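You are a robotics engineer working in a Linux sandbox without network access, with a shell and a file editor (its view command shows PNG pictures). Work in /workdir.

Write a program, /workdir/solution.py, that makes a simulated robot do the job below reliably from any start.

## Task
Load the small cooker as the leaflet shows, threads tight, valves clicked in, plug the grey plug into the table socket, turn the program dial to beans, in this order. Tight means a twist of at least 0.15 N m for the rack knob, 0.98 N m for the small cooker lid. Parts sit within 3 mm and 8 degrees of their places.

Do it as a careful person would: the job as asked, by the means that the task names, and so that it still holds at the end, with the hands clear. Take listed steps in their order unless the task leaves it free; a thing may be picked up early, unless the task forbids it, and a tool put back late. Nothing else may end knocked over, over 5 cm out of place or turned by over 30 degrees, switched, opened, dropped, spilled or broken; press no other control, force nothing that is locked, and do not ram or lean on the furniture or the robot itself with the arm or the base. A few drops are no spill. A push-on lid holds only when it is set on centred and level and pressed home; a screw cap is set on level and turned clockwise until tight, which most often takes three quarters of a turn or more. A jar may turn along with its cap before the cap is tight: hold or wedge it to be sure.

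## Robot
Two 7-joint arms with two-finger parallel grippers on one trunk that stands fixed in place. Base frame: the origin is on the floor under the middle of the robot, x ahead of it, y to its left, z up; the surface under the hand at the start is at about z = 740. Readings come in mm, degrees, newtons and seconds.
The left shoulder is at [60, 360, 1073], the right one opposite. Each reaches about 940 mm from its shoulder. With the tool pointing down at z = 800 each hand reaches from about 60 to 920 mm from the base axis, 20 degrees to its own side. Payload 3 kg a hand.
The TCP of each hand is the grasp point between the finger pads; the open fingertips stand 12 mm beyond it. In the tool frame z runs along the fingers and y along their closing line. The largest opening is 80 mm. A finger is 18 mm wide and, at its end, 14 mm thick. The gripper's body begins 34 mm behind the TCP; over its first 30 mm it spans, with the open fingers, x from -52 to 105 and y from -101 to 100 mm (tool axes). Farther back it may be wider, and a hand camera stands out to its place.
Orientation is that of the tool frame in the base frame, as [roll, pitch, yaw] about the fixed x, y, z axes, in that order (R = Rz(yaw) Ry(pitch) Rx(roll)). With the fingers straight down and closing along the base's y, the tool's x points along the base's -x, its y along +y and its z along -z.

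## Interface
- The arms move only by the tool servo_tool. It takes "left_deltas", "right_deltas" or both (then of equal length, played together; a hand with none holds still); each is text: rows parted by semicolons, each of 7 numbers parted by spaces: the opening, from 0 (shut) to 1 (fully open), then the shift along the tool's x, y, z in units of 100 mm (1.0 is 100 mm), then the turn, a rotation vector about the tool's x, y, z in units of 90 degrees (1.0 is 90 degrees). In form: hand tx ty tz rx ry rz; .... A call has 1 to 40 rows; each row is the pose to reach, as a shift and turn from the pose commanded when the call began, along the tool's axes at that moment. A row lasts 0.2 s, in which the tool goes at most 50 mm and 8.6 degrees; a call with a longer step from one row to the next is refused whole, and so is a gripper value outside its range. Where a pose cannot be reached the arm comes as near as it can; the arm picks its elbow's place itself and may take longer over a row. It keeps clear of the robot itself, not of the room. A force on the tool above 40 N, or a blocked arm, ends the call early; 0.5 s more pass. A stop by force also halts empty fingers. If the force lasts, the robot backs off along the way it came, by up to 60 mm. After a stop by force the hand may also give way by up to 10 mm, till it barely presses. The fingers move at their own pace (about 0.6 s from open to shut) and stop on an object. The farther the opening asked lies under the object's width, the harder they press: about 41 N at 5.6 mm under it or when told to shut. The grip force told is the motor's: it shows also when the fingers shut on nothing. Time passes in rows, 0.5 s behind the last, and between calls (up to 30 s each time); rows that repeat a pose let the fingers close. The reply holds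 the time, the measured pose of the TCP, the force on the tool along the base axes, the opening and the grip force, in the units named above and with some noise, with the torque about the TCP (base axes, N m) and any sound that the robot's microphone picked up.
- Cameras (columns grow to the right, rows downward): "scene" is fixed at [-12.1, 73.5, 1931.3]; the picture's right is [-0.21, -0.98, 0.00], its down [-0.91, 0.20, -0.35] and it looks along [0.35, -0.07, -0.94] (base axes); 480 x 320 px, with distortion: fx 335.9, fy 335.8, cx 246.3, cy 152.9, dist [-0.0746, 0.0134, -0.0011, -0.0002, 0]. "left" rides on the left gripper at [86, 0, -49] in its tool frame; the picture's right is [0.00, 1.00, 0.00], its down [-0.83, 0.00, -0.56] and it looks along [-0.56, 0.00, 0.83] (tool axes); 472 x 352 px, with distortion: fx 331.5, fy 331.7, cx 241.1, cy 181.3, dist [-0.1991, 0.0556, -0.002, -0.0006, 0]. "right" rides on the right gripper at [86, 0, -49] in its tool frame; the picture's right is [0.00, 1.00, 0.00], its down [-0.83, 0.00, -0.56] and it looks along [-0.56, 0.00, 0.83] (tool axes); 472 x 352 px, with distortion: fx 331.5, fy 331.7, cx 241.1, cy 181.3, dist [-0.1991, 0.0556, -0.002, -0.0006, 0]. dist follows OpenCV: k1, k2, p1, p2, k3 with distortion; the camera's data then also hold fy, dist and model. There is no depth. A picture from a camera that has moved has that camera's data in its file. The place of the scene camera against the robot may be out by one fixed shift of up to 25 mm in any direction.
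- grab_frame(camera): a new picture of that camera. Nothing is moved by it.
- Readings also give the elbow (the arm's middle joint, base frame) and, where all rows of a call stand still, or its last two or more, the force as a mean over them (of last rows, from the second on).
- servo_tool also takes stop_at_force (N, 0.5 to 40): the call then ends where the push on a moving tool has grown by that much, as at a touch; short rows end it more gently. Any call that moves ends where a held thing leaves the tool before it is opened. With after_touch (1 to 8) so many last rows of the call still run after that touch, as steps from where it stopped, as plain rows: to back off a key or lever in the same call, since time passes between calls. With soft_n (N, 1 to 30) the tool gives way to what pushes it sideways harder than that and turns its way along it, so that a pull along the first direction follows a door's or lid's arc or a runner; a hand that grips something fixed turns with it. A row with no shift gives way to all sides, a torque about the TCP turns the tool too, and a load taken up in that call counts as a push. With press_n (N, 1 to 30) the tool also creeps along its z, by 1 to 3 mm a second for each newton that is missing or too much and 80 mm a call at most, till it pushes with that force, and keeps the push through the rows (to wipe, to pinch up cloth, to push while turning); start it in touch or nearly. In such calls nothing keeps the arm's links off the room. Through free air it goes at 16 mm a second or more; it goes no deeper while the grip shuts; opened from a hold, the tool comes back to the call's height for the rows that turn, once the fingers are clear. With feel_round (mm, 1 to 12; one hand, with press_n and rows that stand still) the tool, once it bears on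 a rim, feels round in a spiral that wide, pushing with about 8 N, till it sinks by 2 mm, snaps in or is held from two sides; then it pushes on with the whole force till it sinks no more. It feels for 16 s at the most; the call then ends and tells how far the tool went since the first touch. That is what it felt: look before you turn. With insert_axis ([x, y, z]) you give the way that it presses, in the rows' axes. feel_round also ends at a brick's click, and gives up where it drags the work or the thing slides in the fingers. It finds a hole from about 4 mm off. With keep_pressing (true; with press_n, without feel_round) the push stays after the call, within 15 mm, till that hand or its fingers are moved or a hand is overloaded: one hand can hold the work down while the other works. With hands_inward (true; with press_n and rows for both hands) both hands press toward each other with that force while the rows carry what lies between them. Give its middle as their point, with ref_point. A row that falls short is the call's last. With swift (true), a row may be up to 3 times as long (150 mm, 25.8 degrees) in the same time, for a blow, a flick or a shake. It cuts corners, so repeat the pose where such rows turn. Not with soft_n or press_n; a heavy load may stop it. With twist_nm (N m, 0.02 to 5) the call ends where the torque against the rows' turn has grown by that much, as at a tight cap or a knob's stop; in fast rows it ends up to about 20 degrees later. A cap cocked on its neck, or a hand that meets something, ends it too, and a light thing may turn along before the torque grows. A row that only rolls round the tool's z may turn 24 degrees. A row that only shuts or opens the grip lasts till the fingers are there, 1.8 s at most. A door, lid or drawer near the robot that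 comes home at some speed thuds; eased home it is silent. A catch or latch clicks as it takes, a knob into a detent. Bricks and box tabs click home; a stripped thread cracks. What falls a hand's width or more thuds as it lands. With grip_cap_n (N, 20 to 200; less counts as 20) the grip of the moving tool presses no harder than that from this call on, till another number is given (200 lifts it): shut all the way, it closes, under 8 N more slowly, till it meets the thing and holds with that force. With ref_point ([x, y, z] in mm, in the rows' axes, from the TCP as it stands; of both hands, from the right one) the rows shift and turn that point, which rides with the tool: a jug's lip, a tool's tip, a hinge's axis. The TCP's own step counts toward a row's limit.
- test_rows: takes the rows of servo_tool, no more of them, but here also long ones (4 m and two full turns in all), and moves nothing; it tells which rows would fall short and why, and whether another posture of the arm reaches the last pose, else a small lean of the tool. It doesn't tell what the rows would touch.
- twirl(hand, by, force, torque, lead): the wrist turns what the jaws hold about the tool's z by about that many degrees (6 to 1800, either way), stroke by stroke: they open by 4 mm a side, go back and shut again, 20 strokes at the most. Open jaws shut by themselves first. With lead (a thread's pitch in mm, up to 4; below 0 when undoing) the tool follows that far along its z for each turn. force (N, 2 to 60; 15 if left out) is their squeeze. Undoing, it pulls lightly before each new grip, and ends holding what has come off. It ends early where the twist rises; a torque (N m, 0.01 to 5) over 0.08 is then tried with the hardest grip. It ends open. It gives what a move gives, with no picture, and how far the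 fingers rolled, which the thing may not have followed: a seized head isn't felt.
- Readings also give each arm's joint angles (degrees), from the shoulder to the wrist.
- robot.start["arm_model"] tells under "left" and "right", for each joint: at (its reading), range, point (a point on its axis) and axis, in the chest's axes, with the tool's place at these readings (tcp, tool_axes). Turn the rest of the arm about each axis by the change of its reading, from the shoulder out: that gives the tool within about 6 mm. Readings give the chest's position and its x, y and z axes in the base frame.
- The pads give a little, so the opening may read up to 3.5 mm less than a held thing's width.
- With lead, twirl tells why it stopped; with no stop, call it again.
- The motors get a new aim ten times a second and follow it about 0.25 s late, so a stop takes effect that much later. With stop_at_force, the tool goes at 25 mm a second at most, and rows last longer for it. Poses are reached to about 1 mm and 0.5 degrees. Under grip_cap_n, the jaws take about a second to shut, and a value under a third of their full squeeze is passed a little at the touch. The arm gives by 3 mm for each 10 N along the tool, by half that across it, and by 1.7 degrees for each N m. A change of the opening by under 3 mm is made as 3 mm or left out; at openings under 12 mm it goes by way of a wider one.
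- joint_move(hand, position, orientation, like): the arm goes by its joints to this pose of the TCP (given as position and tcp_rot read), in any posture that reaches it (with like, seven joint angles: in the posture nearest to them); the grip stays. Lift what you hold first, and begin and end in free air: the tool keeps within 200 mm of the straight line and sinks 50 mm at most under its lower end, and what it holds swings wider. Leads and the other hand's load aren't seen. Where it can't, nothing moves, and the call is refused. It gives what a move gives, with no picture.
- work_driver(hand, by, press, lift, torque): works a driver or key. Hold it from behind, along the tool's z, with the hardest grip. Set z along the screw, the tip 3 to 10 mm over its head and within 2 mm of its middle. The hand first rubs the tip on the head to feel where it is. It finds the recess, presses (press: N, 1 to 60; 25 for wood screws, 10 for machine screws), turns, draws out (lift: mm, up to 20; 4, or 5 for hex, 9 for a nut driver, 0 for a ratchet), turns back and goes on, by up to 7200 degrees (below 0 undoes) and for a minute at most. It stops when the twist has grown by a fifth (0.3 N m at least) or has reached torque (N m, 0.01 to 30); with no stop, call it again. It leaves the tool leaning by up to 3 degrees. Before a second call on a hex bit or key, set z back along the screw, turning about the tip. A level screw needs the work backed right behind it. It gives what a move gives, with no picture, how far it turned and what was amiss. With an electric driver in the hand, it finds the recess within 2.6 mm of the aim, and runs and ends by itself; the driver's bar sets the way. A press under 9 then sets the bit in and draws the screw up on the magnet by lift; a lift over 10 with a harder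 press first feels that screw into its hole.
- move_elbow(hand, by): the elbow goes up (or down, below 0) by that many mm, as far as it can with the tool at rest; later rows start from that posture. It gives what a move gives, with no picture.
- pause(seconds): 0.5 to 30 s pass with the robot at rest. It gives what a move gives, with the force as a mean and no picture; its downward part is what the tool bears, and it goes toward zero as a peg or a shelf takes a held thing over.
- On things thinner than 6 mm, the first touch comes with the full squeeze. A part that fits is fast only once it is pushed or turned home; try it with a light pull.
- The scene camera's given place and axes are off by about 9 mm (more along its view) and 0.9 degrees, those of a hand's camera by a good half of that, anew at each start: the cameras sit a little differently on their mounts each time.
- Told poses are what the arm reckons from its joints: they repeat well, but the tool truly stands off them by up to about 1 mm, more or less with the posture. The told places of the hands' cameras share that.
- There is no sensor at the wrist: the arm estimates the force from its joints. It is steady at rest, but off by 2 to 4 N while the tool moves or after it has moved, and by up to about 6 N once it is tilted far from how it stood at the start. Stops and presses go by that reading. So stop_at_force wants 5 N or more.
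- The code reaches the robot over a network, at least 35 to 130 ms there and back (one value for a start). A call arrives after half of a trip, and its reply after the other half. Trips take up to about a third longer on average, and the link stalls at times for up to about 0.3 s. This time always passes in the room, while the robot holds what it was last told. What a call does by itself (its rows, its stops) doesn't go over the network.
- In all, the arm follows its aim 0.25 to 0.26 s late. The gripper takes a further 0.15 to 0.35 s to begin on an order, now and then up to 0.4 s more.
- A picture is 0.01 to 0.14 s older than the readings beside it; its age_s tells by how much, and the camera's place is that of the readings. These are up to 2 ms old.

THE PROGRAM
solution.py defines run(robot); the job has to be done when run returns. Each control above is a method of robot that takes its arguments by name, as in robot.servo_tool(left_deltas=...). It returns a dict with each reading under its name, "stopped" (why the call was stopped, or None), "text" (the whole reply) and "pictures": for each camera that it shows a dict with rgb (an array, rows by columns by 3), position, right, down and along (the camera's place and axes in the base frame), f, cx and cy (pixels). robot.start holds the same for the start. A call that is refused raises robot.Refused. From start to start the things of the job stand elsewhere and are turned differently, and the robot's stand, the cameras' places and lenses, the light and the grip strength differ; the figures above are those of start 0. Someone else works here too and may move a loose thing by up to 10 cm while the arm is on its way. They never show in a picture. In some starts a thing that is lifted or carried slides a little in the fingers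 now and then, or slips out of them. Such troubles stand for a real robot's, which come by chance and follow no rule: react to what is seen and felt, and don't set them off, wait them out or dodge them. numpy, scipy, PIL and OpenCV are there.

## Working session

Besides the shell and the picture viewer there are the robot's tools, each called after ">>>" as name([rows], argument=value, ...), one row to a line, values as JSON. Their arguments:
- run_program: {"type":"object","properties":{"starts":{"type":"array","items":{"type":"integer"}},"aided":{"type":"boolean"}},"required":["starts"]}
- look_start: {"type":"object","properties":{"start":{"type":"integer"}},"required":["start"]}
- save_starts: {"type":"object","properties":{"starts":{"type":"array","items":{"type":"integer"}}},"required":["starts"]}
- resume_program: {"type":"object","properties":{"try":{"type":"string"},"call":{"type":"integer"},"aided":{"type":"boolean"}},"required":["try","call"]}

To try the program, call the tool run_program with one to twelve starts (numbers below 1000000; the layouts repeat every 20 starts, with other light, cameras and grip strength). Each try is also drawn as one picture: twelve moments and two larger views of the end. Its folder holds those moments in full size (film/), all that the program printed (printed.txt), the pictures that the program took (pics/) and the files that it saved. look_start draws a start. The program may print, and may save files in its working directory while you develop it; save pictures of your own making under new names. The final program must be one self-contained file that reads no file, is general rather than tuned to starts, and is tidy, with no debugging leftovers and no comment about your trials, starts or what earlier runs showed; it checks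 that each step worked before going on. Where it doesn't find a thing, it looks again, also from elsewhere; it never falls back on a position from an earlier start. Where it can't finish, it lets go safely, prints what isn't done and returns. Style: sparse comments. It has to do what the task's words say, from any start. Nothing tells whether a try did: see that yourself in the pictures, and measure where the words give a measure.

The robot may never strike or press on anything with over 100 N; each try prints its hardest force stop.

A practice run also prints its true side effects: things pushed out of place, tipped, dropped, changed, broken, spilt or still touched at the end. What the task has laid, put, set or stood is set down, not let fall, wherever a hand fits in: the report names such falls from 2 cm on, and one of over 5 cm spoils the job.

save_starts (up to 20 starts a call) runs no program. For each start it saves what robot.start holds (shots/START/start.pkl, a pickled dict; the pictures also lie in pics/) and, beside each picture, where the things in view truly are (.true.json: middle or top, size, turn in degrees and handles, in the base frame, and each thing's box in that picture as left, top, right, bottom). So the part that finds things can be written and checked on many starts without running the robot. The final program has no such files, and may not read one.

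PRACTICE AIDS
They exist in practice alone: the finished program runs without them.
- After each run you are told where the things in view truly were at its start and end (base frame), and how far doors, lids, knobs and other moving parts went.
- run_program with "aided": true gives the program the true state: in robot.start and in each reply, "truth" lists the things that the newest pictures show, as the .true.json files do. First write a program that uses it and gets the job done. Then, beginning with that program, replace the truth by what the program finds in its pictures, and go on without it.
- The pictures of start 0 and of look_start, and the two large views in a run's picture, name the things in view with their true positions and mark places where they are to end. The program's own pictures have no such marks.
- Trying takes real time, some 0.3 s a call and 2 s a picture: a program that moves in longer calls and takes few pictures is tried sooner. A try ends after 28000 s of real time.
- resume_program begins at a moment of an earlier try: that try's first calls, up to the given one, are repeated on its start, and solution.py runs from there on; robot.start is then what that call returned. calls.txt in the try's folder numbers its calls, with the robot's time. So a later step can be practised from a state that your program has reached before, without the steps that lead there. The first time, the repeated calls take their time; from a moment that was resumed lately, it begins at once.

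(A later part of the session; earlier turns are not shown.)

```bash
cd /workdir; cat src/d_plan.py dev/hooks.py dev/drop.py
```

```text
class Grip:
    """A way to hold a part: the tool's pose in the part's frame, the opening before it and the width held."""

    def __init__(self, tool, opening, width, cost=0.0):
        self.tool, self.opening, self.width, self.cost = tool, opening, width, cost


def upright(height, opening, width, pitches=(0,), yaws=(0,)):
    return [Grip(shift(z=height + max(0, abs(pitch) - 35) * .3) @ pointing(yaw, pitch), opening, width, abs(pitch) / 10)
            for yaw in yaws for pitch in pitches]


def lying(length, opening, width):
    """Grips on a part that lies with its x up, leaning so that they also serve once it stands."""
    return [Grip(shift(9.3, 0, length) @ pointing(yaw, pitch), opening, width, cost)
            for yaw, pitch, cost in [(180, 55, 0), (180, 65, 2), (0, -62, 0), (0, -70, 2)]]


def from_above(length, opening, width, yaws, cost=0.0):
    """Grips on a part that lies with its x up and is to stay so."""
    return [Grip(shift(-7, 0, length) @ turn(y=90) @ turn(z=yaw) @ shift(-4 * np.sign(pitch), 0, 14.5 + abs(pitch) / 18)
                 @ pointing(0, pitch), opening, width, cost + abs(pitch) / 15) for yaw in yaws for pitch in (0, 25, 31, -20, -35, -50)]


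def any_way_up(height, radius, opening, width, spin=0):
    """Grips on a part that stands on either end or lies with its x, turned by spin, up; the first two can tip it."""
    ways = [(21 - radius, 23, 0, -57), (21 - radius, 23, 180, 34), (0, height - 5, 0, 0),
            (max(0, 17 - radius), height / 2, 0, -90), (max(0, 17 - radius), height / 2, 180, 90)]
    return [Grip(turn(z=spin) @ end @ shift(x, 0, z) @ pointing(yaw, pitch), opening, width)
            for end in (turn(), shift(z=height) @ turn(x=180)) for x, z, yaw, pitch in ways]


LEANS = (0, 15, -15, 28, -30, -45, -55)
GRIPS = {
    'pot': [Grip(shift(0, 92, 127) @ pointing(yaw), 40, 3.5) for yaw in (0, 180)],
    'rack': upright(105, 50, 11, yaws=range(0, 120, 20)),
    'bean pan': upright(45.5, 55, 25),
    'rice pan': upright(45.5, 55, 25),
    'knob': upright(17, 50, 29),
    'lid': [Grip(LID_HANDLE @ shift(z=3) @ pointing(yaw), 55, 17.5) for yaw in (0, 180)],
    'steam valve': upright(18, 48, 26, LEANS),
    'float valve': lying(22, 32, 12),
    'drip cup': upright(40, 58, 39.5, (0, 20, -20, 30, -30, 40, -40), (90, -90)),
    'spoon': lying(105, 36, 17),
    'plug': [Grip(shift(-16, 0, 18) @ pointing(yaw, pitch), 48, 26, cost)
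             for yaw, pitch, cost in [(180, -35, 0), (0, 25, 3)]],
}
# Grips that only have to move a part across the table.
LOOSE_GRIPS = {
    'rack': upright(103, 50, 11, (0, 25, -25), range(0, 120, 30)),
    'bean pan': upright(45.5, 55, 25, (0, 15, -15, -28)),
    'rice pan': upright(45.5, 55, 25, (0, 15, -15, -28)),
    'knob': upright(17, 50, 29, LEANS),
    'lid': [Grip(LID_HANDLE @ shift(z=3) @ pointing(yaw, pitch), 55, 17.5, abs(pitch) / 10)
            for yaw in (0, 180) for pitch in (0, 20, -20)],
    'steam valve': GRIPS['steam valve'],
    'float valve': from_above(17, 32, 12, (0, 180)) + from_above(12, 42, 22.5, (90, -90), 6)
    + from_above(18, 32, 14, (-15, 15, 165, 195), 4),
    'drip cup': upright(34, 58, 39.5, (0, 25, -25, -45), (90, -90)) + upright(34, 42, 23, (0, 25, -25, -45), (0, 180)),
    'spoon': from_above(92, 36, 17, (0, 180)),
}
TOPPLED_GRIPS = {
    'knob': any_way_up(22, 15.3, 50, 29),
    'steam valve': any_way_up(24, 13.5, 48, 26),
    'drip cup': any_way_up(42, 19.8, 42, 23) + any_way_up(42, 11.7, 58, 39.5, 90),
}
LAID_OUT = {'float valve': headed((0, 90, -90, 180), on_side(6.5, 12)), 'spoon': headed((0, -45, 45), on_side(6.7, 85)),
            'drip cup': headed((0, 90)), 'lid': headed((-54, 36, 126, -144))}
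ROUND = [turn(z=a) for a in range(0, 360, 15)]
SYMMETRY = {'lid': [turn()], 'plug': [turn()], 'drip cup': [turn(), turn(z=180)], 'spoon': [turn(), turn(z=180)],
            'rack': [turn(), turn(z=120), turn(z=240)]}


def spins(name, T):
    """The poses in which the part looks as it does in T; one that lies keeps its x up."""
    return [T] if lies(T) else [T @ S for S in SYMMETRY.get(name, ROUND)]


def aligned(name, T, like):
    """T turned about the part's own axis, as far as the part's symmetry allows, to be nearest to like."""
    if name in SYMMETRY or lies(T):
        return min(spins(name, T), key=lambda other: norm(rotvec_of(inverse(like) @ other)))
    return T @ turn(z=bearing((inverse(T) @ like)[:3, 0]))


def is_large(name):
    return MODELS[name].size > 60


def hover_of(name):
    return 120 if is_large(name) else 70


class Errand:
    """Where a part may go and how it may be held, with the lift and the twist that the hand needs there."""

    def __init__(self, name, goals, grips, lift=50, twist=0):
        self.name, self.goals, self.grips, self.lift, self.twist = name, goals, grips, lift, twist


class Plan:
    """The arm and grip for an errand, with the tool's poses where it takes and leaves the part."""

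    def __init__(self, cost, arm, grip, take, leave):
        self.cost, self.arm, self.grip, self.take, self.leave = cost, arm, grip, take, leave
        self.path = None

    def paths(self, errand):
        height = max(self.take[2, 3] + 70, self.leave[2, 3] + errand.lift)
        lifted, over = (raised(T, height - T[2, 3]) for T in (self.take, self.leave))
        first = stations([backed(self.take, hover_of(errand.name)), self.take, lifted], 70)
        last = stations([over, self.leave, self.leave @ turn(z=errand.twist)])[1:]
        return [first + between(lifted, over, 130, 30, spin) + last for spin in whole_turns(lifted, over)]


def tool_costs(world, arm, name, poses, gap, way):
    """What it costs to bring the tool to each of the poses from way(pose)."""
    cost = np.maximum(0, [-arm.sign * T[1, 3] for T in poses]) / 40
    for points, scale in [(finger_points(gap), 5), (HAND, 5 if is_large(name) else 3)]:
        room = np.minimum(world.room_at(poses, points, [name], floor=15),
                          world.room_at([way(T, 30) for T in poses], points, [name]))
        cost += (np.maximum(0, 14 - room) / scale) ** 2 + 1000 * (room < 1)
    cost += 25 * (room < 5) * (way is backed) + 1000 * (World().room_at(poses, hand_points(gap)) < -1)
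    free = np.flatnonzero(cost < 1000)
    if len(free):
        cost[free] += arm.chain.best_postures(np.array([[way(poses[i], 70), poses[i]] for i in free]), world)[1]
    return cost


def make_plan(world, arms, errand, shunned=()):
    """The cheapest way to run the errand, or None; it keeps away from the grips of plans that went wrong."""
    name, plans = errand.name, []
    for arm, grip in itertools.product(arms, errand.grips):
        takes, leaves = ([T @ grip.tool for T in poses] for poses in (spins(name, world[name]), errand.goals))
        cost = tool_costs(world, arm, name, takes, grip.opening, backed)
        cost += [25 * sum(bad.arm is arm and apart(bad.take, T) < 45 for bad in shunned) for T in takes]
        if cost.min() < 1000:
            cost = cost[:, None] + tool_costs(world, arm, name, leaves, grip.width + 10, raised) + grip.cost
            cost += np.array([[abs(heading_change(A, B)) for B in leaves] for A in takes]) / 90
            for i, j in zip(*np.unravel_index(np.argsort(cost, None)[:4], cost.shape)):
                plans.append(Plan(cost[i, j], arm, grip, takes[i], leaves[j]))
    plans = sorted((plan for plan in plans if plan.cost < 1000), key=lambda plan: plan.cost)
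    rated = []
    for arm in arms:
        options = [(plan, path) for plan in [own for own in plans if own.arm is arm][:10] for path in plan.paths(errand)]
        if options:
            strains = arm.chain.best_postures(padded([path for _, path in options]), world)[1]
            rated += [(plan.cost + strain + len(path) / 8, plan, path) for (plan, path), strain in zip(options, strains)]
    cost, plan, path = min(rated, key=lambda option: option[0], default=(1000, None, None))
    if cost < 1000:
        plan.cost, plan.path = cost, path
        return plan


def free_spots(world, outline, name, rest=None):
    """Poses for the part on open stretches of the table that are easy to reach, the best first."""
    cooker, size = place_of(world['cooker']), MODELS[name].size
    places = table_grid(30).reshape(-1, 3)
    off_cord = (places[:, 0] < cooker[0] - size) | (places[:, 1] > cooker[1] + 200)
    places = places[(inland(outline, places) > size + 30) & off_cord]
    room = world.room(places[:, None] + np.outer((10, 60, 120, 180), UP), [name], floor=1000, far=250) - size
    reach = np.hypot(places[:, 0] - 60, np.abs(places[:, 1]) - 360)
    merit = np.minimum(room, 110) - norm(places - place_of(world[name])) / 12 - np.abs(reach - 480) / 4 \
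        - np.maximum(0, np.abs(places[:, 1]) - 400) / 3
    spots = distinct([(m, shift(*place)) for m, place, r in zip(merit, places, room) if r > 25], 6, 80)
    rests = headed(range(0, 360, 45), rest) if rest is not None else LAID_OUT.get(name, [np.eye(4)])
    return [spot @ T for _, spot in spots for T in rests]


def way_out(world, arm):
    """Rows that lift the load, first sliding it aside if something hangs over it."""
    start, points = arm.pose, arm.points()
    ways = [[start, raised(start, 60)], [start, backed(start, 60)]]
    for distance, heading in itertools.product((10, 20, 35), range(0, 360, 30)):
        aside = shift(*carry(turn(z=heading), vec(distance, 0, 2))) @ start
        ways.append([aside, raised(aside, 60)])
    begun = min(2, world.room_at([start], points, floor=1000)[0] - 2.5)

    def worth(way):
        slide, rise = (world.room_at(between(A, B, 8, 8), points, floor=1000).min() for A, B in zip([start] + way, way))
        return min(rise, 9) - norm(place_of(way[0]) - place_of(start)) / 8 - 100 * (slide < begun)

    first, second = ways[0] if worth(ways[0]) >= 9 else max(ways, key=worth)
    return between(start, first, 8, 8) + [first] + between(first, second, 15, 8) + [second]


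# ---------------- dev hooks (logging only: the truth is written to the log and never used)
import pickle, time, traceback
np.set_printoptions(precision=1, suppress=True, linewidth=200)
NAMES = {'small cooker': 'cooker', 'small inner pot': 'pot', 'pan rack': 'rack', 'rack knob': 'knob', 'small cooker lid': 'lid', 'rice spoon': 'spoon', 'grey plug': 'plug', 'table socket': 'socket', 'pin block': 'block', 'program dial': 'dial'}
TRUTH = {}; LOG = []; NCALL = [0]; DEV = {'step': 'start', 'fresh': set()}
def note_truth(reply):
    for t in reply.get('truth') or []: TRUTH[NAMES.get(t['name'], t['name'])] = t
def true_pose(name):
    t = TRUTH[name]; c = vec(*t['centre']); yaw = t.get('yaw', 0); foot = shift(c[0], c[1], t.get('foot_top_z', [0])[0])
    lying = turn(y=-90)
    if name == 'cooker': return shift(2, 2) @ foot @ turn(z=yaw + 90)
    if name == 'dial': return shift(c[0] + 7, c[1], 827) @ turn(x=t.get('now', 0) - 120)
    if name in ('leaflet', 'block'): return shift(c[0], c[1], TABLE)
    if name == 'socket': return shift(c[0] - 11.5, c[1], TABLE)
    if name == 'plug': return foot @ turn(z=yaw + 90) @ shift(7.5)
    if name == 'spoon' and t['tilt'] > 60: return shift(*c) @ turn(z=yaw + 90) @ lying @ shift(z=-85)
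    if name == 'float valve' and t['tilt'] > 60: return shift(*c) @ turn(z=yaw + 180) @ lying @ shift(z=-12)
    return foot @ turn(z=yaw)
def say(*a):
    print(*a, file=DEV['log'], flush=True)
def versus(name, T):
    if name not in DEV['fresh'] or T is None or name == 'leaflet': return 'at %s yaw %.0f' % (place_of(T), bearing(T[:3, 0])) if T is not None else ''
    t = TRUTH[name]; R = true_pose(name); m = vec(0, 0, {'float valve': 12, 'spoon': 85}.get(name, 0))
    axis = 2 if lean_of(T) > 45 else 0
    return 'at %s err %s yaw %.1f/%.0f tilt %.1f/%s' % (place_of(T), carry(T, m) - carry(R, m), bearing(T[:3, axis]), bearing(R[:3, axis]), lean_of(T), t.get('tilt'))
_call = Link.call
def call(self, control, **a):
    NCALL[0] += 1; side = a.get('hand') or a.get('camera') or ('left' if 'left_deltas' in a else 'right')
    try: r = _call(self, control, **a)
    except Failed as e: say('#%d' % NCALL[0], side[0], e); raise
    if control == 'grab_frame':
        note_truth(r); DEV['fresh'] = {NAMES.get(t['name'], t['name']) for t in r.get('truth') or []}; DEV['shot'] = r
    elif control == 'test_rows':
        if 'short' in r['text']: say('#%d test' % NCALL[0], side[0], r['text'][r['text'].find('('):][:150])
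    else:
        extra = [l for l in r['text'].split('\n') if l and not l.startswith(('left', 'right', 'chest', 'time_s'))]
        say('#%d t%.0f %s %s %s p%s r%s F%s M%s gap %s q%s %s' % (NCALL[0], r['time_s'], control[:6], side[0], {k: v for k, v in a.items() if not k.endswith('deltas') and k not in ('hand', 'position', 'orientation', 'like', 'insert_axis')} or '', r[side + '_position'], r[side + '_tcp_rot'], r[side + '_contact_force'], r[side + '_moment'], r[side + '_finger_gap'], np.round(r[side + '_joint angles']).astype(int).tolist(), ' | '.join(extra)))
    return r
Link.call = call
def hook(cls, name):
    def deco(f):
        old = getattr(cls, name); setattr(cls, name, lambda self, *a, **k: f(old, self, *a, **k))
    return deco
@hook(Sight, 'look')
def _(old, s, arm):
    p = old(s, arm); r = DEV['shot']; p.file = name = '%03d_%s' % (NCALL[0], DEV['step'][:5].strip())
    pickle.dump(dict(pic=r['pictures'][arm.side], pose=arm.pose, gap=arm.gap, truth=r.get('truth'), side=arm.side, world=dict(s.world), error=s.cameras[arm].error.copy(), load=arm.load, in_hand=arm.in_hand), open(name + '.pkl', 'wb'))
    say('   look', name, arm.side[0]); return p
@hook(Sight, 'survey')
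def _(old, s):
    t = time.time(); c = time.process_time(); old(s); DEV['fresh'] = set(TRUTH)
    say('SURVEY real %.0f cpu %.0f' % (time.time() - t, time.process_time() - c), [c.error for c in s.cameras.values()], 'missing', [k for k in HABITS if k not in s.world])
    for k in HABITS:
        if k in s.world: say('   ', k, versus(k, s.world[k]))
    pickle.dump((dict(s.world), s.outline), open('survey.pkl', 'wb'))
@hook(Sight, 'refit')
def _(old, s, pictures, name, T, *a):
    r = old(s, pictures, name, T, *a); F = s.world[name] if r else T
    say('   REFIT', name, r, 'rate %.2f share %.2f moved %s' % (agreement(pictures, name, F, s.world), max([p.features(name, F, s.world)[2] for p in pictures] + [0]), place_of(F) - place_of(T)), versus(name, F)); return r
_locate = locate
def locate(pictures, name, *a, **k):
    r = _locate(pictures, name, *a, **k); say('   LOCATE', name, '%.2f' % r[0], versus(name, r[1]) if DEV['step'] != 'survey' else ''); return r
@hook(Sight, 'search')
def _(old, s, name, near=None):
    say('SEARCH', name, near); old(s, name, near)
@hook(Sight, 'dial_angle')
def _(old, s, p):
    a = old(s, p); say('   DIAL %.1f rate %.2f' % (a, agreement([p], 'dial', s.world['dial'], s.world)), TRUTH.get('dial', {}).get('now')); return a
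@hook(Handler, 'take')
def _(old, s, name, p):
    say('PLAN', name, p.arm.side, '%.1f' % p.cost, place_of(p.take), place_of(p.leave), round(180 - lean_of(p.take))); r = old(s, name, p)
    if not r: say('TAKE FAILED')
    return r
_init = Failed.__init__
def _finit(s, *a):
    _init(s, *a)
    if 'log' in DEV: say('FAILURE', *a); print('retry', DEV['step'], *a)
Failed.__init__ = _finit
@hook(Sight, 'gauge')
def _(old, s, arm, name):
    r = old(s, arm, name); names = sorted({'pot', name}); c = place_of(s.world['cooker']); t = place_of(true_pose('cooker')) if TRUTH else c
    say('   GAUGE', r, *['%s %s true %s' % (n, (place_of(s.world[n]) - c)[:2], (place_of(true_pose(n)) - t)[:2] if n in TRUTH else '') for n in names]); return r
@hook(Job, 'attempt')
def _(old, s, name, step):
    DEV['step'] = name; say('STEP', name, 'real %.0f cpu %.0f' % (time.time() - DEV['t0'], time.process_time())); old(s, name, step)
def run(robot):
    DEV['log'] = open('log.txt', 'w'); DEV['t0'] = time.time()
    try: Job(robot).run()
    except Exception: say(traceback.format_exc()); raise
    say('END real %.0f cpu %.0f' % (time.time() - DEV['t0'], time.process_time()))
_uneven = unevenness
def unevenness(picture, name, T):
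    u = _uneven(picture, name, T); say('   UNEVEN %.2f' % u); return u
@hook(Sight, 'study')
def _(old, s, name):
    r = old(s, name); t = TRUTH.get(name, {})
    say('STUDY', name, r, *(['mid', middle_of(name, s.world[name]), 'lean %.0f axis %.0f' % (lean_of(s.world[name]), bearing(s.world[name][:3, 2]))] if r else []), 'true', t.get('centre'), t.get('yaw'), t.get('tilt')); return r
def run(robot):
    DEV['log'] = open('log.txt', 'w'); DEV['t0'] = time.time()
    job = Job(robot); job.attempt('survey', job.sight.survey); w = job.world
    rng = np.random.default_rng(int(place_of(w['cooker']).sum() * 100))
    def spots(name, rest=None): return free_spots(w, job.sight.outline, name, rest)
    def drop(name, height, tilt):
        if name not in w: job.sight.search(name, job.last_seen.get(name))
        if name == 'plug': plan = job.fetch(Errand(name, [w['socket'] @ shift(-90, 0, 34.8)], GRIPS[name]))
        elif name == 'float valve': plan = job.fetch(Errand(name, [raised(T, 100) for T in spots(name, np.eye(4))], GRIPS[name]))
        else: plan = job.fetch(Errand(name, spots(name), LOOSE_GRIPS[name]))
        arm = plan.arm; goal = put_at(plan.leave, vec(*plan.leave[:2, 3], TABLE + height))
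        for t in (tilt, -tilt, 0):
            if arm.travel(goal @ turn(y=t)): break
        say('DROP', name, height, t); job.last_seen[name] = middle_of(name, arm.load_pose); arm.load = None; arm.jaws(70)
        arm.line(raised(arm.pose, 30)); job.sight.search(name, job.last_seen[name]); say('LANDED', name, TRUTH[name]['centre'], TRUTH[name].get('yaw'), TRUTH[name].get('tilt'))
    def invert(name):
        h = 2 * MODELS[name].middle[2]
        for rest in (SIDES[name][-1], shift(z=h) @ turn(x=180)):
            if name not in w: job.sight.search(name, job.last_seen.get(name))
            if lean_of(w[name]) > 135 or (lies(w[name]) and lies(rest)): continue
            plan = make_plan(w, job.arms, Errand(name, spots(name, rest), TOPPLED_GRIPS[name]))
            if plan: job.move_aside(name, plan)
        w.pop(name, None)
    def settle(name):
        if name not in w: job.sight.search(name, job.last_seen.get(name))
        plan = job.fetch(Errand(name, spots(name), LOOSE_GRIPS[name])); job.set_down(plan.arm, [raised(plan.leave, 35), plan.leave])
        say('SETTLED', name, TRUTH[name]['centre'], TRUTH[name].get('tilt'))
    steps = []
    for name in ('knob', 'steam valve', 'drip cup'):
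        steps += [(name, lambda n=name: drop(n, 240, rng.uniform(0, 25))), (name, lambda n=name: invert(n)), (name, lambda n=name: settle(n))]
    steps += [('float valve', lambda: drop('float valve', 240, rng.uniform(0, 25)))] * 2 + [('plug', lambda: drop('plug', 110, rng.uniform(0, 10)))] * 2
    for name, step in steps:
        DEV['step'] = name; say('STEP', name, 'real %.0f cpu %.0f' % (time.time() - DEV['t0'], time.process_time()))
        try: step()
        except Failed: 
            try: job.recover()
            except Failed: pass
        except Exception: say(traceback.format_exc())
```

```bash
cd /workdir; cat src/c_models.py src/c_picture.py
```

```text
CLOSE, FAR = 1, -1
COLOURS = ('any', 'red', 'blue', 'yellow', 'wood', 'white', 'grey', 'dark', 'plain')


class Model:
    """What a thing looks like: points on its edges, each between two faces, and points on its coloured faces."""

    def __init__(self, *pieces):
        (self.points, self.tangents, self.left, self.right, self.sharp, self.sight,
         self.spots, self.normals, self.colours) = (np.concatenate(column) for column in zip(*pieces))
        self.middle = (self.points.min(0) + self.points.max(0)) / 2
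        self.size = norm(self.points - self.middle).max()

    def seen_from(self, eye):
        """Which edge points lie on the outline or on a plain crease, and which spots face the eye."""
        view = unit(eye - self.points)
        a, b = (view * self.left).sum(1), (view * self.right).sum(1)
        edges = ((a * b < 0) | self.sharp & (np.minimum(a, b) > .15)) & (np.abs((view * self.tangents).sum(1)) < .88)
        return edges & (self.sight * (300 - norm(eye - self.middle)) >= 0), (unit(eye - self.spots) * self.normals).sum(1) > .3


def loft(loops, colour='any', pitch=3.0, frame=np.eye(4), sharp=55, caps=(0, 1), sight=0):
    """The skin over closed loops that run anticlockwise, from the bottom up. An end without a cap has no edge;
    sight is CLOSE or FAR for a piece that looks so from there alone."""
    loops = list(carry(frame, np.array(loops, float)))
    middles = [np.tile(loop.mean(0), (len(loop), 1)) for loop in (loops[0], loops[-1])]
    a = np.array(middles[:1] * caps[0] + loops + middles[1:] * caps[1])
    b = np.roll(a, -1, 1)
    normals = unit(np.cross(b[1:] - a[:-1], a[1:] - b[:-1]))
    start, end, left, right = (np.vstack([p.reshape(-1, 3), q.reshape(-1, 3)]) for p, q in [
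        (a[1:-1], a[:-1]), (b[1:-1], a[1:]), (normals[:-1], np.roll(normals, 1, 1)), (normals[1:], normals)])
    bend = (left * right).sum(1)
    counts = np.floor(norm(end - start) / pitch + np.arange(len(start)) * .618 % 1).astype(int) * (bend < .9999)
    i = np.repeat(np.arange(len(start)), counts)
    along = (np.concatenate([np.arange(n) for n in counts]) + .5) / counts[i]
    points = start[i] + (end - start)[i] * along[:, None]

    area = np.cumsum(norm(np.cross(b[1:] - a[:-1], a[1:] - b[:-1])).ravel() / 2)
    k = np.arange(.5, area[-1] / (2.5 * pitch) ** 2 * (colour != 'any'))
    j = np.searchsorted(area, k * (2.5 * pitch) ** 2)
    u, v = (.15 + .7 * (k * f % 1)[:, None] for f in (.755, .57))
    low, high = (p.reshape(-1, 3)[j] * (1 - u) + q.reshape(-1, 3)[j] * u for p, q in [(a[:-1], b[:-1]), (a[1:], b[1:])])
    return (points, unit(end - start)[i], left[i], right[i], bend[i] < np.cos(np.radians(sharp)),
            np.full(len(i), sight), low * (1 - v) + high * v, normals.reshape(-1, 3)[j], np.full(len(j), COLOURS.index(colour)))


def lathe(profile, *style, **options):
    a = np.linspace(0, 2 * np.pi, int(24 + max(r for r, _ in profile) / 2), endpoint=False)
    return loft([np.c_[r * np.cos(a), r * np.sin(a), z + 0 * a] for r, z in profile], *style, **options)


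def oblong(x, y, z, radius=0.0):
    """A level loop round a rectangle, with its corners rounded."""
    corners = [(x[1] - radius, y[1] - radius), (x[0] + radius, y[1] - radius),
               (x[0] + radius, y[0] + radius), (x[1] - radius, y[0] + radius)]
    return [(cx + radius * np.cos(a), cy + radius * np.sin(a), z) for i, (cx, cy) in enumerate(corners)
            for a in np.radians(90 * i + np.linspace(0, 90, 4 if radius else 1))]


def brick(x, y, z, *style, radius=0.0, **options):
    """A box with all its edges rounded."""
    steps = [(1 - np.sin(a), 1 - np.cos(a)) for a in np.radians([0, 45, 90])] if radius else [(0, 0)]
    levels = [(radius * d, z[0] + radius * h) for d, h in steps] + [(radius * d, z[1] - radius * h) for d, h in steps[::-1]]
    return loft([oblong((x[0] + d, x[1] - d), (y[0] + d, y[1] - d), h, radius and radius - d + .01) for d, h in levels],
                *style, **options)


def patch(x, y, *style, **options):
    return loft([oblong(x, y, -.1), oblong(x, y, 0)], *style, **options)


def disc(radius, *style, **options):
    return lathe([(radius, -.1), (radius, 0)], *style, **options)


def holder(frame, x, y, depth):
    inner = both(x - 2), both(y - 2)
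    return loft([oblong(both(x), both(y), -depth), oblong(both(x), both(y), 0), oblong(*inner, 0), oblong(*inner, -1)],
                'dark', 3, frame, caps=(1, 0))


def pan(colour, filling):
    return Model(lathe([(79.4, 5), (81.9, 42), (80.1, 42), (79.1, 30)], colour, 5, caps=OPEN),
                 lathe([(13.6, 28), (13.6, 41), (12.6, 42), (6.4, 42), (6.4, 41)], colour, 2.5, caps=OPEN, sharp=40),
                 lathe([(70, 26), (25, 26)], filling, 8, caps=OPEN))


def cap(colour, radius, height):
    return Model(lathe([(radius - .5, 0), (radius, .5), (radius, height - 2.6), (radius - .8, height - .8),
                        (radius - 2.6, height)], colour, 2))


OPEN = (0, 0)
FACING = turn(y=-90) @ turn(z=-90)
MODELS = {
    'cooker': Model(
        lathe([(114.4, 160), (114.4, 184.8), (97.1, 184.8), (94, 177)], 'dark', 6, caps=OPEN),
        *[brick((116, 138.4), both(26.2), (167.2, 177.3), 'dark', 4, frame=turn(z=a), radius=2) for a in (65, -115)],
        patch(both(50.4), (43, 156), 'plain', 5, shift(-119.2) @ FACING),
        holder(SPOON_HOLDER, 4.8, 29, 47.4), holder(CUP_HOLDER, 23.2, 13.8, 22.7)),
    'dial': Model(brick(both(4.7), both(17.5), (8, 22), 'dark', 2, frame=FACING, radius=1.5),
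                  patch(both(1.8), (1.9, 16.1), 'white', .8, FACING @ shift(z=22.2))),
    'leaflet': Model(patch(both(213), (0, 332), 'plain', 10, LEAFLET @ FACING),
                     patch(both(229), (143, 157), 'any', 10, shift(-96) @ FACING)),
    'socket': Model(
        patch(both(42), (5.8, 88), 'white', 4, FACING), disc(25.6, 'any', 4, FACING @ shift(0, 46.4)),
        brick((10.7, 53.3), both(45.5), (3, 93), 'white', 5, radius=2),
        *[patch((x - 1.4, x + 1.4), (46.7, 54.1), 'any', 1, FACING, sight=CLOSE) for x in both(6.2)],
        disc(2.4, 'any', 1, FACING @ shift(0, 38.4), sight=CLOSE)),
    'block': Model(brick(both(18), both(18), (0, 15.5), 'wood', 2.5), disc(3.9, 'any', 2, shift(z=15.5))),
    'pot': Model(lathe([(99, 138.4), (100.1, 138.9), (100.1, 139.6), (91, 139.6), (91, 134)], 'plain', 6, caps=OPEN),
                 lathe([(93.4, 15), (93.4, 125)], 'any', 8, caps=OPEN)),
    'rack': Model(
        lathe([(69.4, 15.2), (70.4, 15.2), (70.4, 15.5), (61.6, 15.5), (61.6, 15.2), (62.6, 15.2)], 'plain', 5, caps=OPEN),
        *[brick((14, 58), both(4.2), (15.2, 15.5), 'plain', 4, frame=turn(z=a)) for a in (0, 120, 240)],
        lathe([(5.8, 25), (5.8, 96.8), (3.1, 96.8)], 'any', 3, caps=OPEN), lathe([(3.1, 99), (3.1, 110)], 'any', 1.5)),
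    'bean pan': pan('blue', 'dark'),
    'rice pan': pan('yellow', 'any'),
    'knob': cap('red', 15.3, 22),
    'lid': Model(
        lathe([(111.4, 0), (114.4, 0), (114.8, 24), (110.8, 31), (100, 40), (60, 46)], 'dark', 6),
        lathe([(11.3, -10), (11.3, 0), (3.5, 0), (3.5, -1)], 'plain', 1.2, FLOAT_SEAT, caps=OPEN),
        lathe([(4, -11), (4, 0)], 'any', 1.2, STEAM_PIN),
        lathe([(9.2, -38), (9.2, 38)], 'any', 5, LID_HANDLE @ turn(y=90), caps=OPEN)),
    'steam valve': cap('grey', 13.5, 24),
    'float valve': Model(lathe([(2.2, 0), (2.9, .7), (2.9, 9.9)], 'plain', 1.2, caps=(1, 0)),
                         lathe([(6.5, 10.9), (6.5, 22.9), (5.8, 23.6)], 'red', 1.5)),
    'drip cup': Model(loft([oblong(both(x), both(y), z, radius) for x, y, z, radius in [
        (19.8, 11.8, 0, 1.8), (19.8, 11.3, 42.9, 1.8), (19.3, 10.9, 42.9, 1), (19.3, 10.9, 41, 1)]],
        'plain', 2.5, caps=(1, 0))),
    'spoon': Model(loft([oblong(both(x), both(y), z, 1.5) for x, y, z in [
        (2, 13.2, 0), (2, 19.8, 3.5), (2, 25.4, 11), (2, 25.4, 54), (6.7, 8.8, 73.5), (6.7, 8.8, 168.6)]], 'white', 3)),
    'plug': Model(
        brick((-27.4, 0), both(13.4), (0, 24.2), 'plain', 2, radius=3.4, sight=CLOSE),
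        patch((-26.8, -.6), both(13), 'any', 2, shift(z=23), sight=FAR),
        *[brick((2, 15.9), (y - .75, y + .75), (12.4, 21.2), 'any', 2.5) for y in both(6.4)],
        lathe([(2.3, 2), (2.3, 19.8)], 'any', 2, shift(z=4.1) @ turn(y=90), sight=CLOSE),
        lathe([(6, 28), (4.5, 39)], 'plain', 2, shift(z=12) @ turn(y=-90), caps=OPEN)),
}


def ramp(values, zero, one):
    return np.clip((values - zero) / (one - zero), 0, 1)


def nudge(x):
    return shift(*x[:3]) @ turn(*x[3:])


def classify(rgb):
    """How well each pixel suits each of COLOURS and, last, the table's green."""
    smooth = cv2.GaussianBlur(rgb, (0, 0), .7)
    r, g, b = np.log(smooth + 12).transpose(2, 0, 1)
    light, green, warm = smooth.mean(2), g - (r + b) / 2, r - b
    even = ramp(np.abs(warm), .4, .27)
    plain = even * ramp(np.abs(green), .14, .07)
    return np.dstack([0 * r, ramp(green, -.07, -.17) * ramp(warm, .25, .45), ramp(warm, -.25, -.4),
                      ramp(warm, .33, .48) * ramp(green, .05, .12),
                      ramp(warm, .25, .38) * ramp(np.abs(green - .04), .16, .1), plain * ramp(light, 60, 110),
                      plain * ramp(light, 18, 32) * ramp(light, 215, 175), plain * ramp(light, 200, 140), plain,
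                      even * ramp(green, .07, .13)])


class Camera:
    """A hand's camera and how far it sits from where it is told to be."""

    def __init__(self):
        self.error, self.offset = np.zeros(6), np.eye(4)


class Picture:
    def __init__(self, shot, camera, tool, gap):
        self.camera, self.tool, self.gap = camera, tool, gap
        self.told = shift(*shot['position'])
        self.told[:3, :3] = Rotation.from_matrix(np.array([shot['right'], shot['down'], shot['along']]).T).as_matrix()
        self.focus, self.centre = vec(shot['f'], shot.get('fy', shot['f'])), vec(shot['cx'], shot['cy'])
        self.distortion = shot.get('dist', np.zeros(5))
        rgb = shot['rgb'].astype(np.float32)
        self.image = cv2.GaussianBlur(np.sqrt(rgb * 255), (0, 0), .6)
        self.size = vec(*rgb.shape[1::-1])
        self.grains = {}
        self.paints = classify(rgb).astype(np.float16)
        self.fingers = [(tool @ turn(z=a) @ shift(y=gap / 2), box) for a in (0, 180)
                        for box in (Box(both(14), (-4, 19), (-10, 17)), Box(both(16), (-2, 32), (-40, -4)))]

    def grain(self, blur):
        """The direction of the edges round each pixel, as a doubled angle whose length tells how plain they are."""
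        blur = round(max(blur, .7) * 2) / 2
        if blur not in self.grains:
            gx, gy = (cv2.Sobel(self.image, -1, dx, 1 - dx) / 8 for dx in (1, 0))
            xx, yy, xy = ((a * b).sum(2) for a, b in [(gx, gx), (gy, gy), (gx, gy)])
            tensor = np.dstack([xx - yy, 2 * xy, xx + yy]) / np.sqrt(1 + (xx + yy) / 100)[..., None]
            tensor = cv2.GaussianBlur(tensor, (0, 0), blur)
            self.grains[blur] = (tensor[..., :2] / (tensor[..., 2:] + 12 / max(1, blur))).astype(np.float16)
        return self.grains[blur]

    @property
    def pose(self):
        return self.told @ self.camera.offset

    @property
    def eye(self):
        return place_of(self.pose)

    def scale(self, place):
        """Pixels per mm at the place."""
        return self.focus[0] / norm(place - self.eye)

    def project(self, points):
        """The pixels of the points, and which of them lie in the picture."""
        local = carry(inverse(self.pose), points)
        depth = np.maximum(local[..., 2], 1)
        x, y = local[..., 0] / depth, local[..., 1] / depth
        k1, k2, p1, p2, k3 = self.distortion
        square = x * x + y * y
        r = np.minimum(square, 1.4)
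        scale = 1 + r * (k1 + r * (k2 + r * k3)) + 2 * (p1 * y + p2 * x)
        pixels = np.stack([x * scale + p2 * r, y * scale + p1 * r], -1) * self.focus + self.centre
        return pixels, (depth > 10) & (square < 1.4) & ((pixels > 2) & (pixels < self.size - 3)).all(-1)

    def read(self, layers, pixels):
        columns, rows = np.clip(np.rint(pixels), 0, self.size - 1).astype(int).T
        return layers[rows.T, columns.T].astype(np.float32)

    def shows(self, points, world):
        eye = self.eye
        return self.project(points)[1] & ~hidden(self.fingers, points, eye) & ~world.hides(points, eye)

    def facing(self, name, T):
        """The indices of the model's edge points and spots that the thing at T turns to the camera."""
        model, eye = MODELS[name], carry(inverse(T), self.eye)
        edges, spots = map(np.flatnonzero, model.seen_from(eye))
        free = ~World({name: np.eye(4)}).hides(np.vstack([model.points[edges], model.spots[spots]]), eye)
        return edges[free[:len(edges)]], spots[free[len(edges):]]

    def features(self, name, T, world):
        """Those of them that the picture shows, and what share of the edge points that is."""
        model = MODELS[name]
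        if not self.project(carry(T, model.points[::7]))[1].any():
            return [], [], 0
        edges, spots = self.facing(name, T)
        shown = self.shows(carry(T, np.vstack([model.points[edges], model.spots[spots]])), world.without(name))
        return edges[shown[:len(edges)]], spots[shown[len(edges):]], shown[:len(edges)].sum() / max(1, len(edges))

    def across(self, points, tangents):
        pixels, inside = self.project(points)
        along = unit(self.project(points + tangents * .1)[0] - pixels)
        return pixels, along[..., ::-1] * vec(1, -1), inside

    def rate(self, name, edges, spots, poses, blur):
        """How well the edges and the colours of the picture agree with the thing at each of the poses."""
        model, R, t = MODELS[name], poses[:, :3, :3].transpose(0, 2, 1), poses[:, None, :3, 3]
        pixels, n, inside = self.across(model.points[edges] @ R + t, model.tangents[edges] @ R)
        grain = self.read(self.grain(blur), pixels)
        match = grain[..., 0] * (n[..., 0] ** 2 - n[..., 1] ** 2) + grain[..., 1] * 2 * n[..., 0] * n[..., 1]
        pixels, shown = self.project(model.spots[spots] @ R + t)
        paint = self.read(self.paints, pixels)[:, np.arange(len(spots)), model.colours[spots]]
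        paint = ((paint * shown).sum(1) + .25) / (shown.sum(1) + .5)
        return (match * inside).sum(1) / (.8 * inside.sum(1) + .2 * len(edges) + 3) * paint

    def find_edges(self, points, tangents, reach):
        """The edge nearest to each point within reach pixels: its pixel, its normal and a weight."""
        pixels, n, _ = self.across(points, tangents)
        steps = np.arange(-reach - 1, reach + 1.01, .5)
        spread = pixels[:, None] + steps[:, None] * n[:, None]
        side = (n[:, ::-1] * vec(1, -1))[:, None]
        left, middle, right = (cv2.remap(self.image, (spread + k * side).astype(np.float32), None, cv2.INTER_CUBIC,
                                         borderMode=cv2.BORDER_REPLICATE) for k in (-1, 0, 1))
        profile = (left + middle + right) / 3
        slope = norm(profile[:, 2:] - profile[:, :-2])
        before, here, after = slope[:, :-2], slope[:, 1:-1], slope[:, 2:]
        merit = np.sqrt(here) * np.exp(-.5 * (steps[2:-2] / reach) ** 2) * ((here >= after) & (here > before))
        i = np.arange(len(points)), merit.argmax(1)
        offset = steps[2:-2][i[1]] + .25 * (before - after)[i] / np.minimum((before + after - 2 * here)[i], -1e-6)
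        return pixels + offset[:, None] * n, n, (merit[i] > 0) * ramp(here[i], 2.5, 12)


class Unknown:
    """A pose to be fitted, free to shift and turn in the given frame by about the given amounts."""

    def __init__(self, name, pose, freedom, frame=None):
        self.name, self.first, self.freedom = name, pose, vec(*freedom)
        self.frame = shift(*place_of(pose)) if frame is None else frame
        self.change = np.zeros(6)

    @property
    def pose(self):
        return self.frame @ nudge(self.change) @ inverse(self.frame) @ self.first


def leverage(frame, points, pulls):
    R = frame[:3, :3]
    return np.hstack([pulls @ R, np.radians(np.cross(points - frame[:3, 3], pulls) @ R)])


def adjust(sightings, world, reaches, cameras=(), seeming=None):
    """Fits the unknowns of the (picture, unknown) pairs, and the errors of the cameras, to the pictures' edges.

    seeming tells where the thing seems to be in each picture while the cameras' errors are still unknown.
    """
    unknowns = list({id(unknown): unknown for _, unknown in sightings}.values())
    if not unknowns:
        return
    owners = unknowns + list(cameras)
    scale = np.concatenate([u.freedom for u in unknowns] + [vec(5, 5, 7, .5, .5, .5) for _ in cameras])
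    values = [u.change for u in unknowns] + [camera.error for camera in cameras]
    for reach in reaches:
        found = []
        for picture, unknown in sightings:
            model, T = MODELS[unknown.name], seeming[picture] if seeming else unknown.pose
            edges = picture.features(unknown.name, T, world)[0]
            if len(edges) > 5:
                found.append((picture, unknown, model.points[edges], *picture.find_edges(
                    carry(T, model.points[edges]), model.tangents[edges] @ T[:3, :3].T, reach)))
        for _ in range(3):
            normal, side = np.eye(len(scale)), -np.concatenate(values) / np.where(scale, scale, 1)
            for picture, unknown, local, targets, n, weights in found:
                points = carry(unknown.pose, local)
                pixels = picture.project(points + np.eye(4, 3, -1)[:, None] * .1)[0]
                pulls = ((pixels[1:] - pixels[0]) * n).sum(-1).T * 10
                miss = ((targets - pixels[0]) * n).sum(1)
                J = np.zeros((len(points), len(owners), 6))
                J[:, owners.index(unknown)] = leverage(unknown.frame, points, pulls)
                if picture.camera in cameras:
                    J[:, owners.index(picture.camera)] = -leverage(picture.pose, points, pulls)
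                J = J.reshape(len(points), -1) * scale
                weights = weights * min(2, 100 / len(points)) / (1 + (miss / (6 if seeming else max(.4, reach / 4))) ** 2)
                normal += J.T @ (J * weights[:, None])
                side += J.T @ (miss * weights)
            for value, step in zip(values, (np.linalg.solve(normal, side) * scale).reshape(-1, 6)):
                value += step
            for camera in cameras:
                camera.offset = nudge(camera.error)
```

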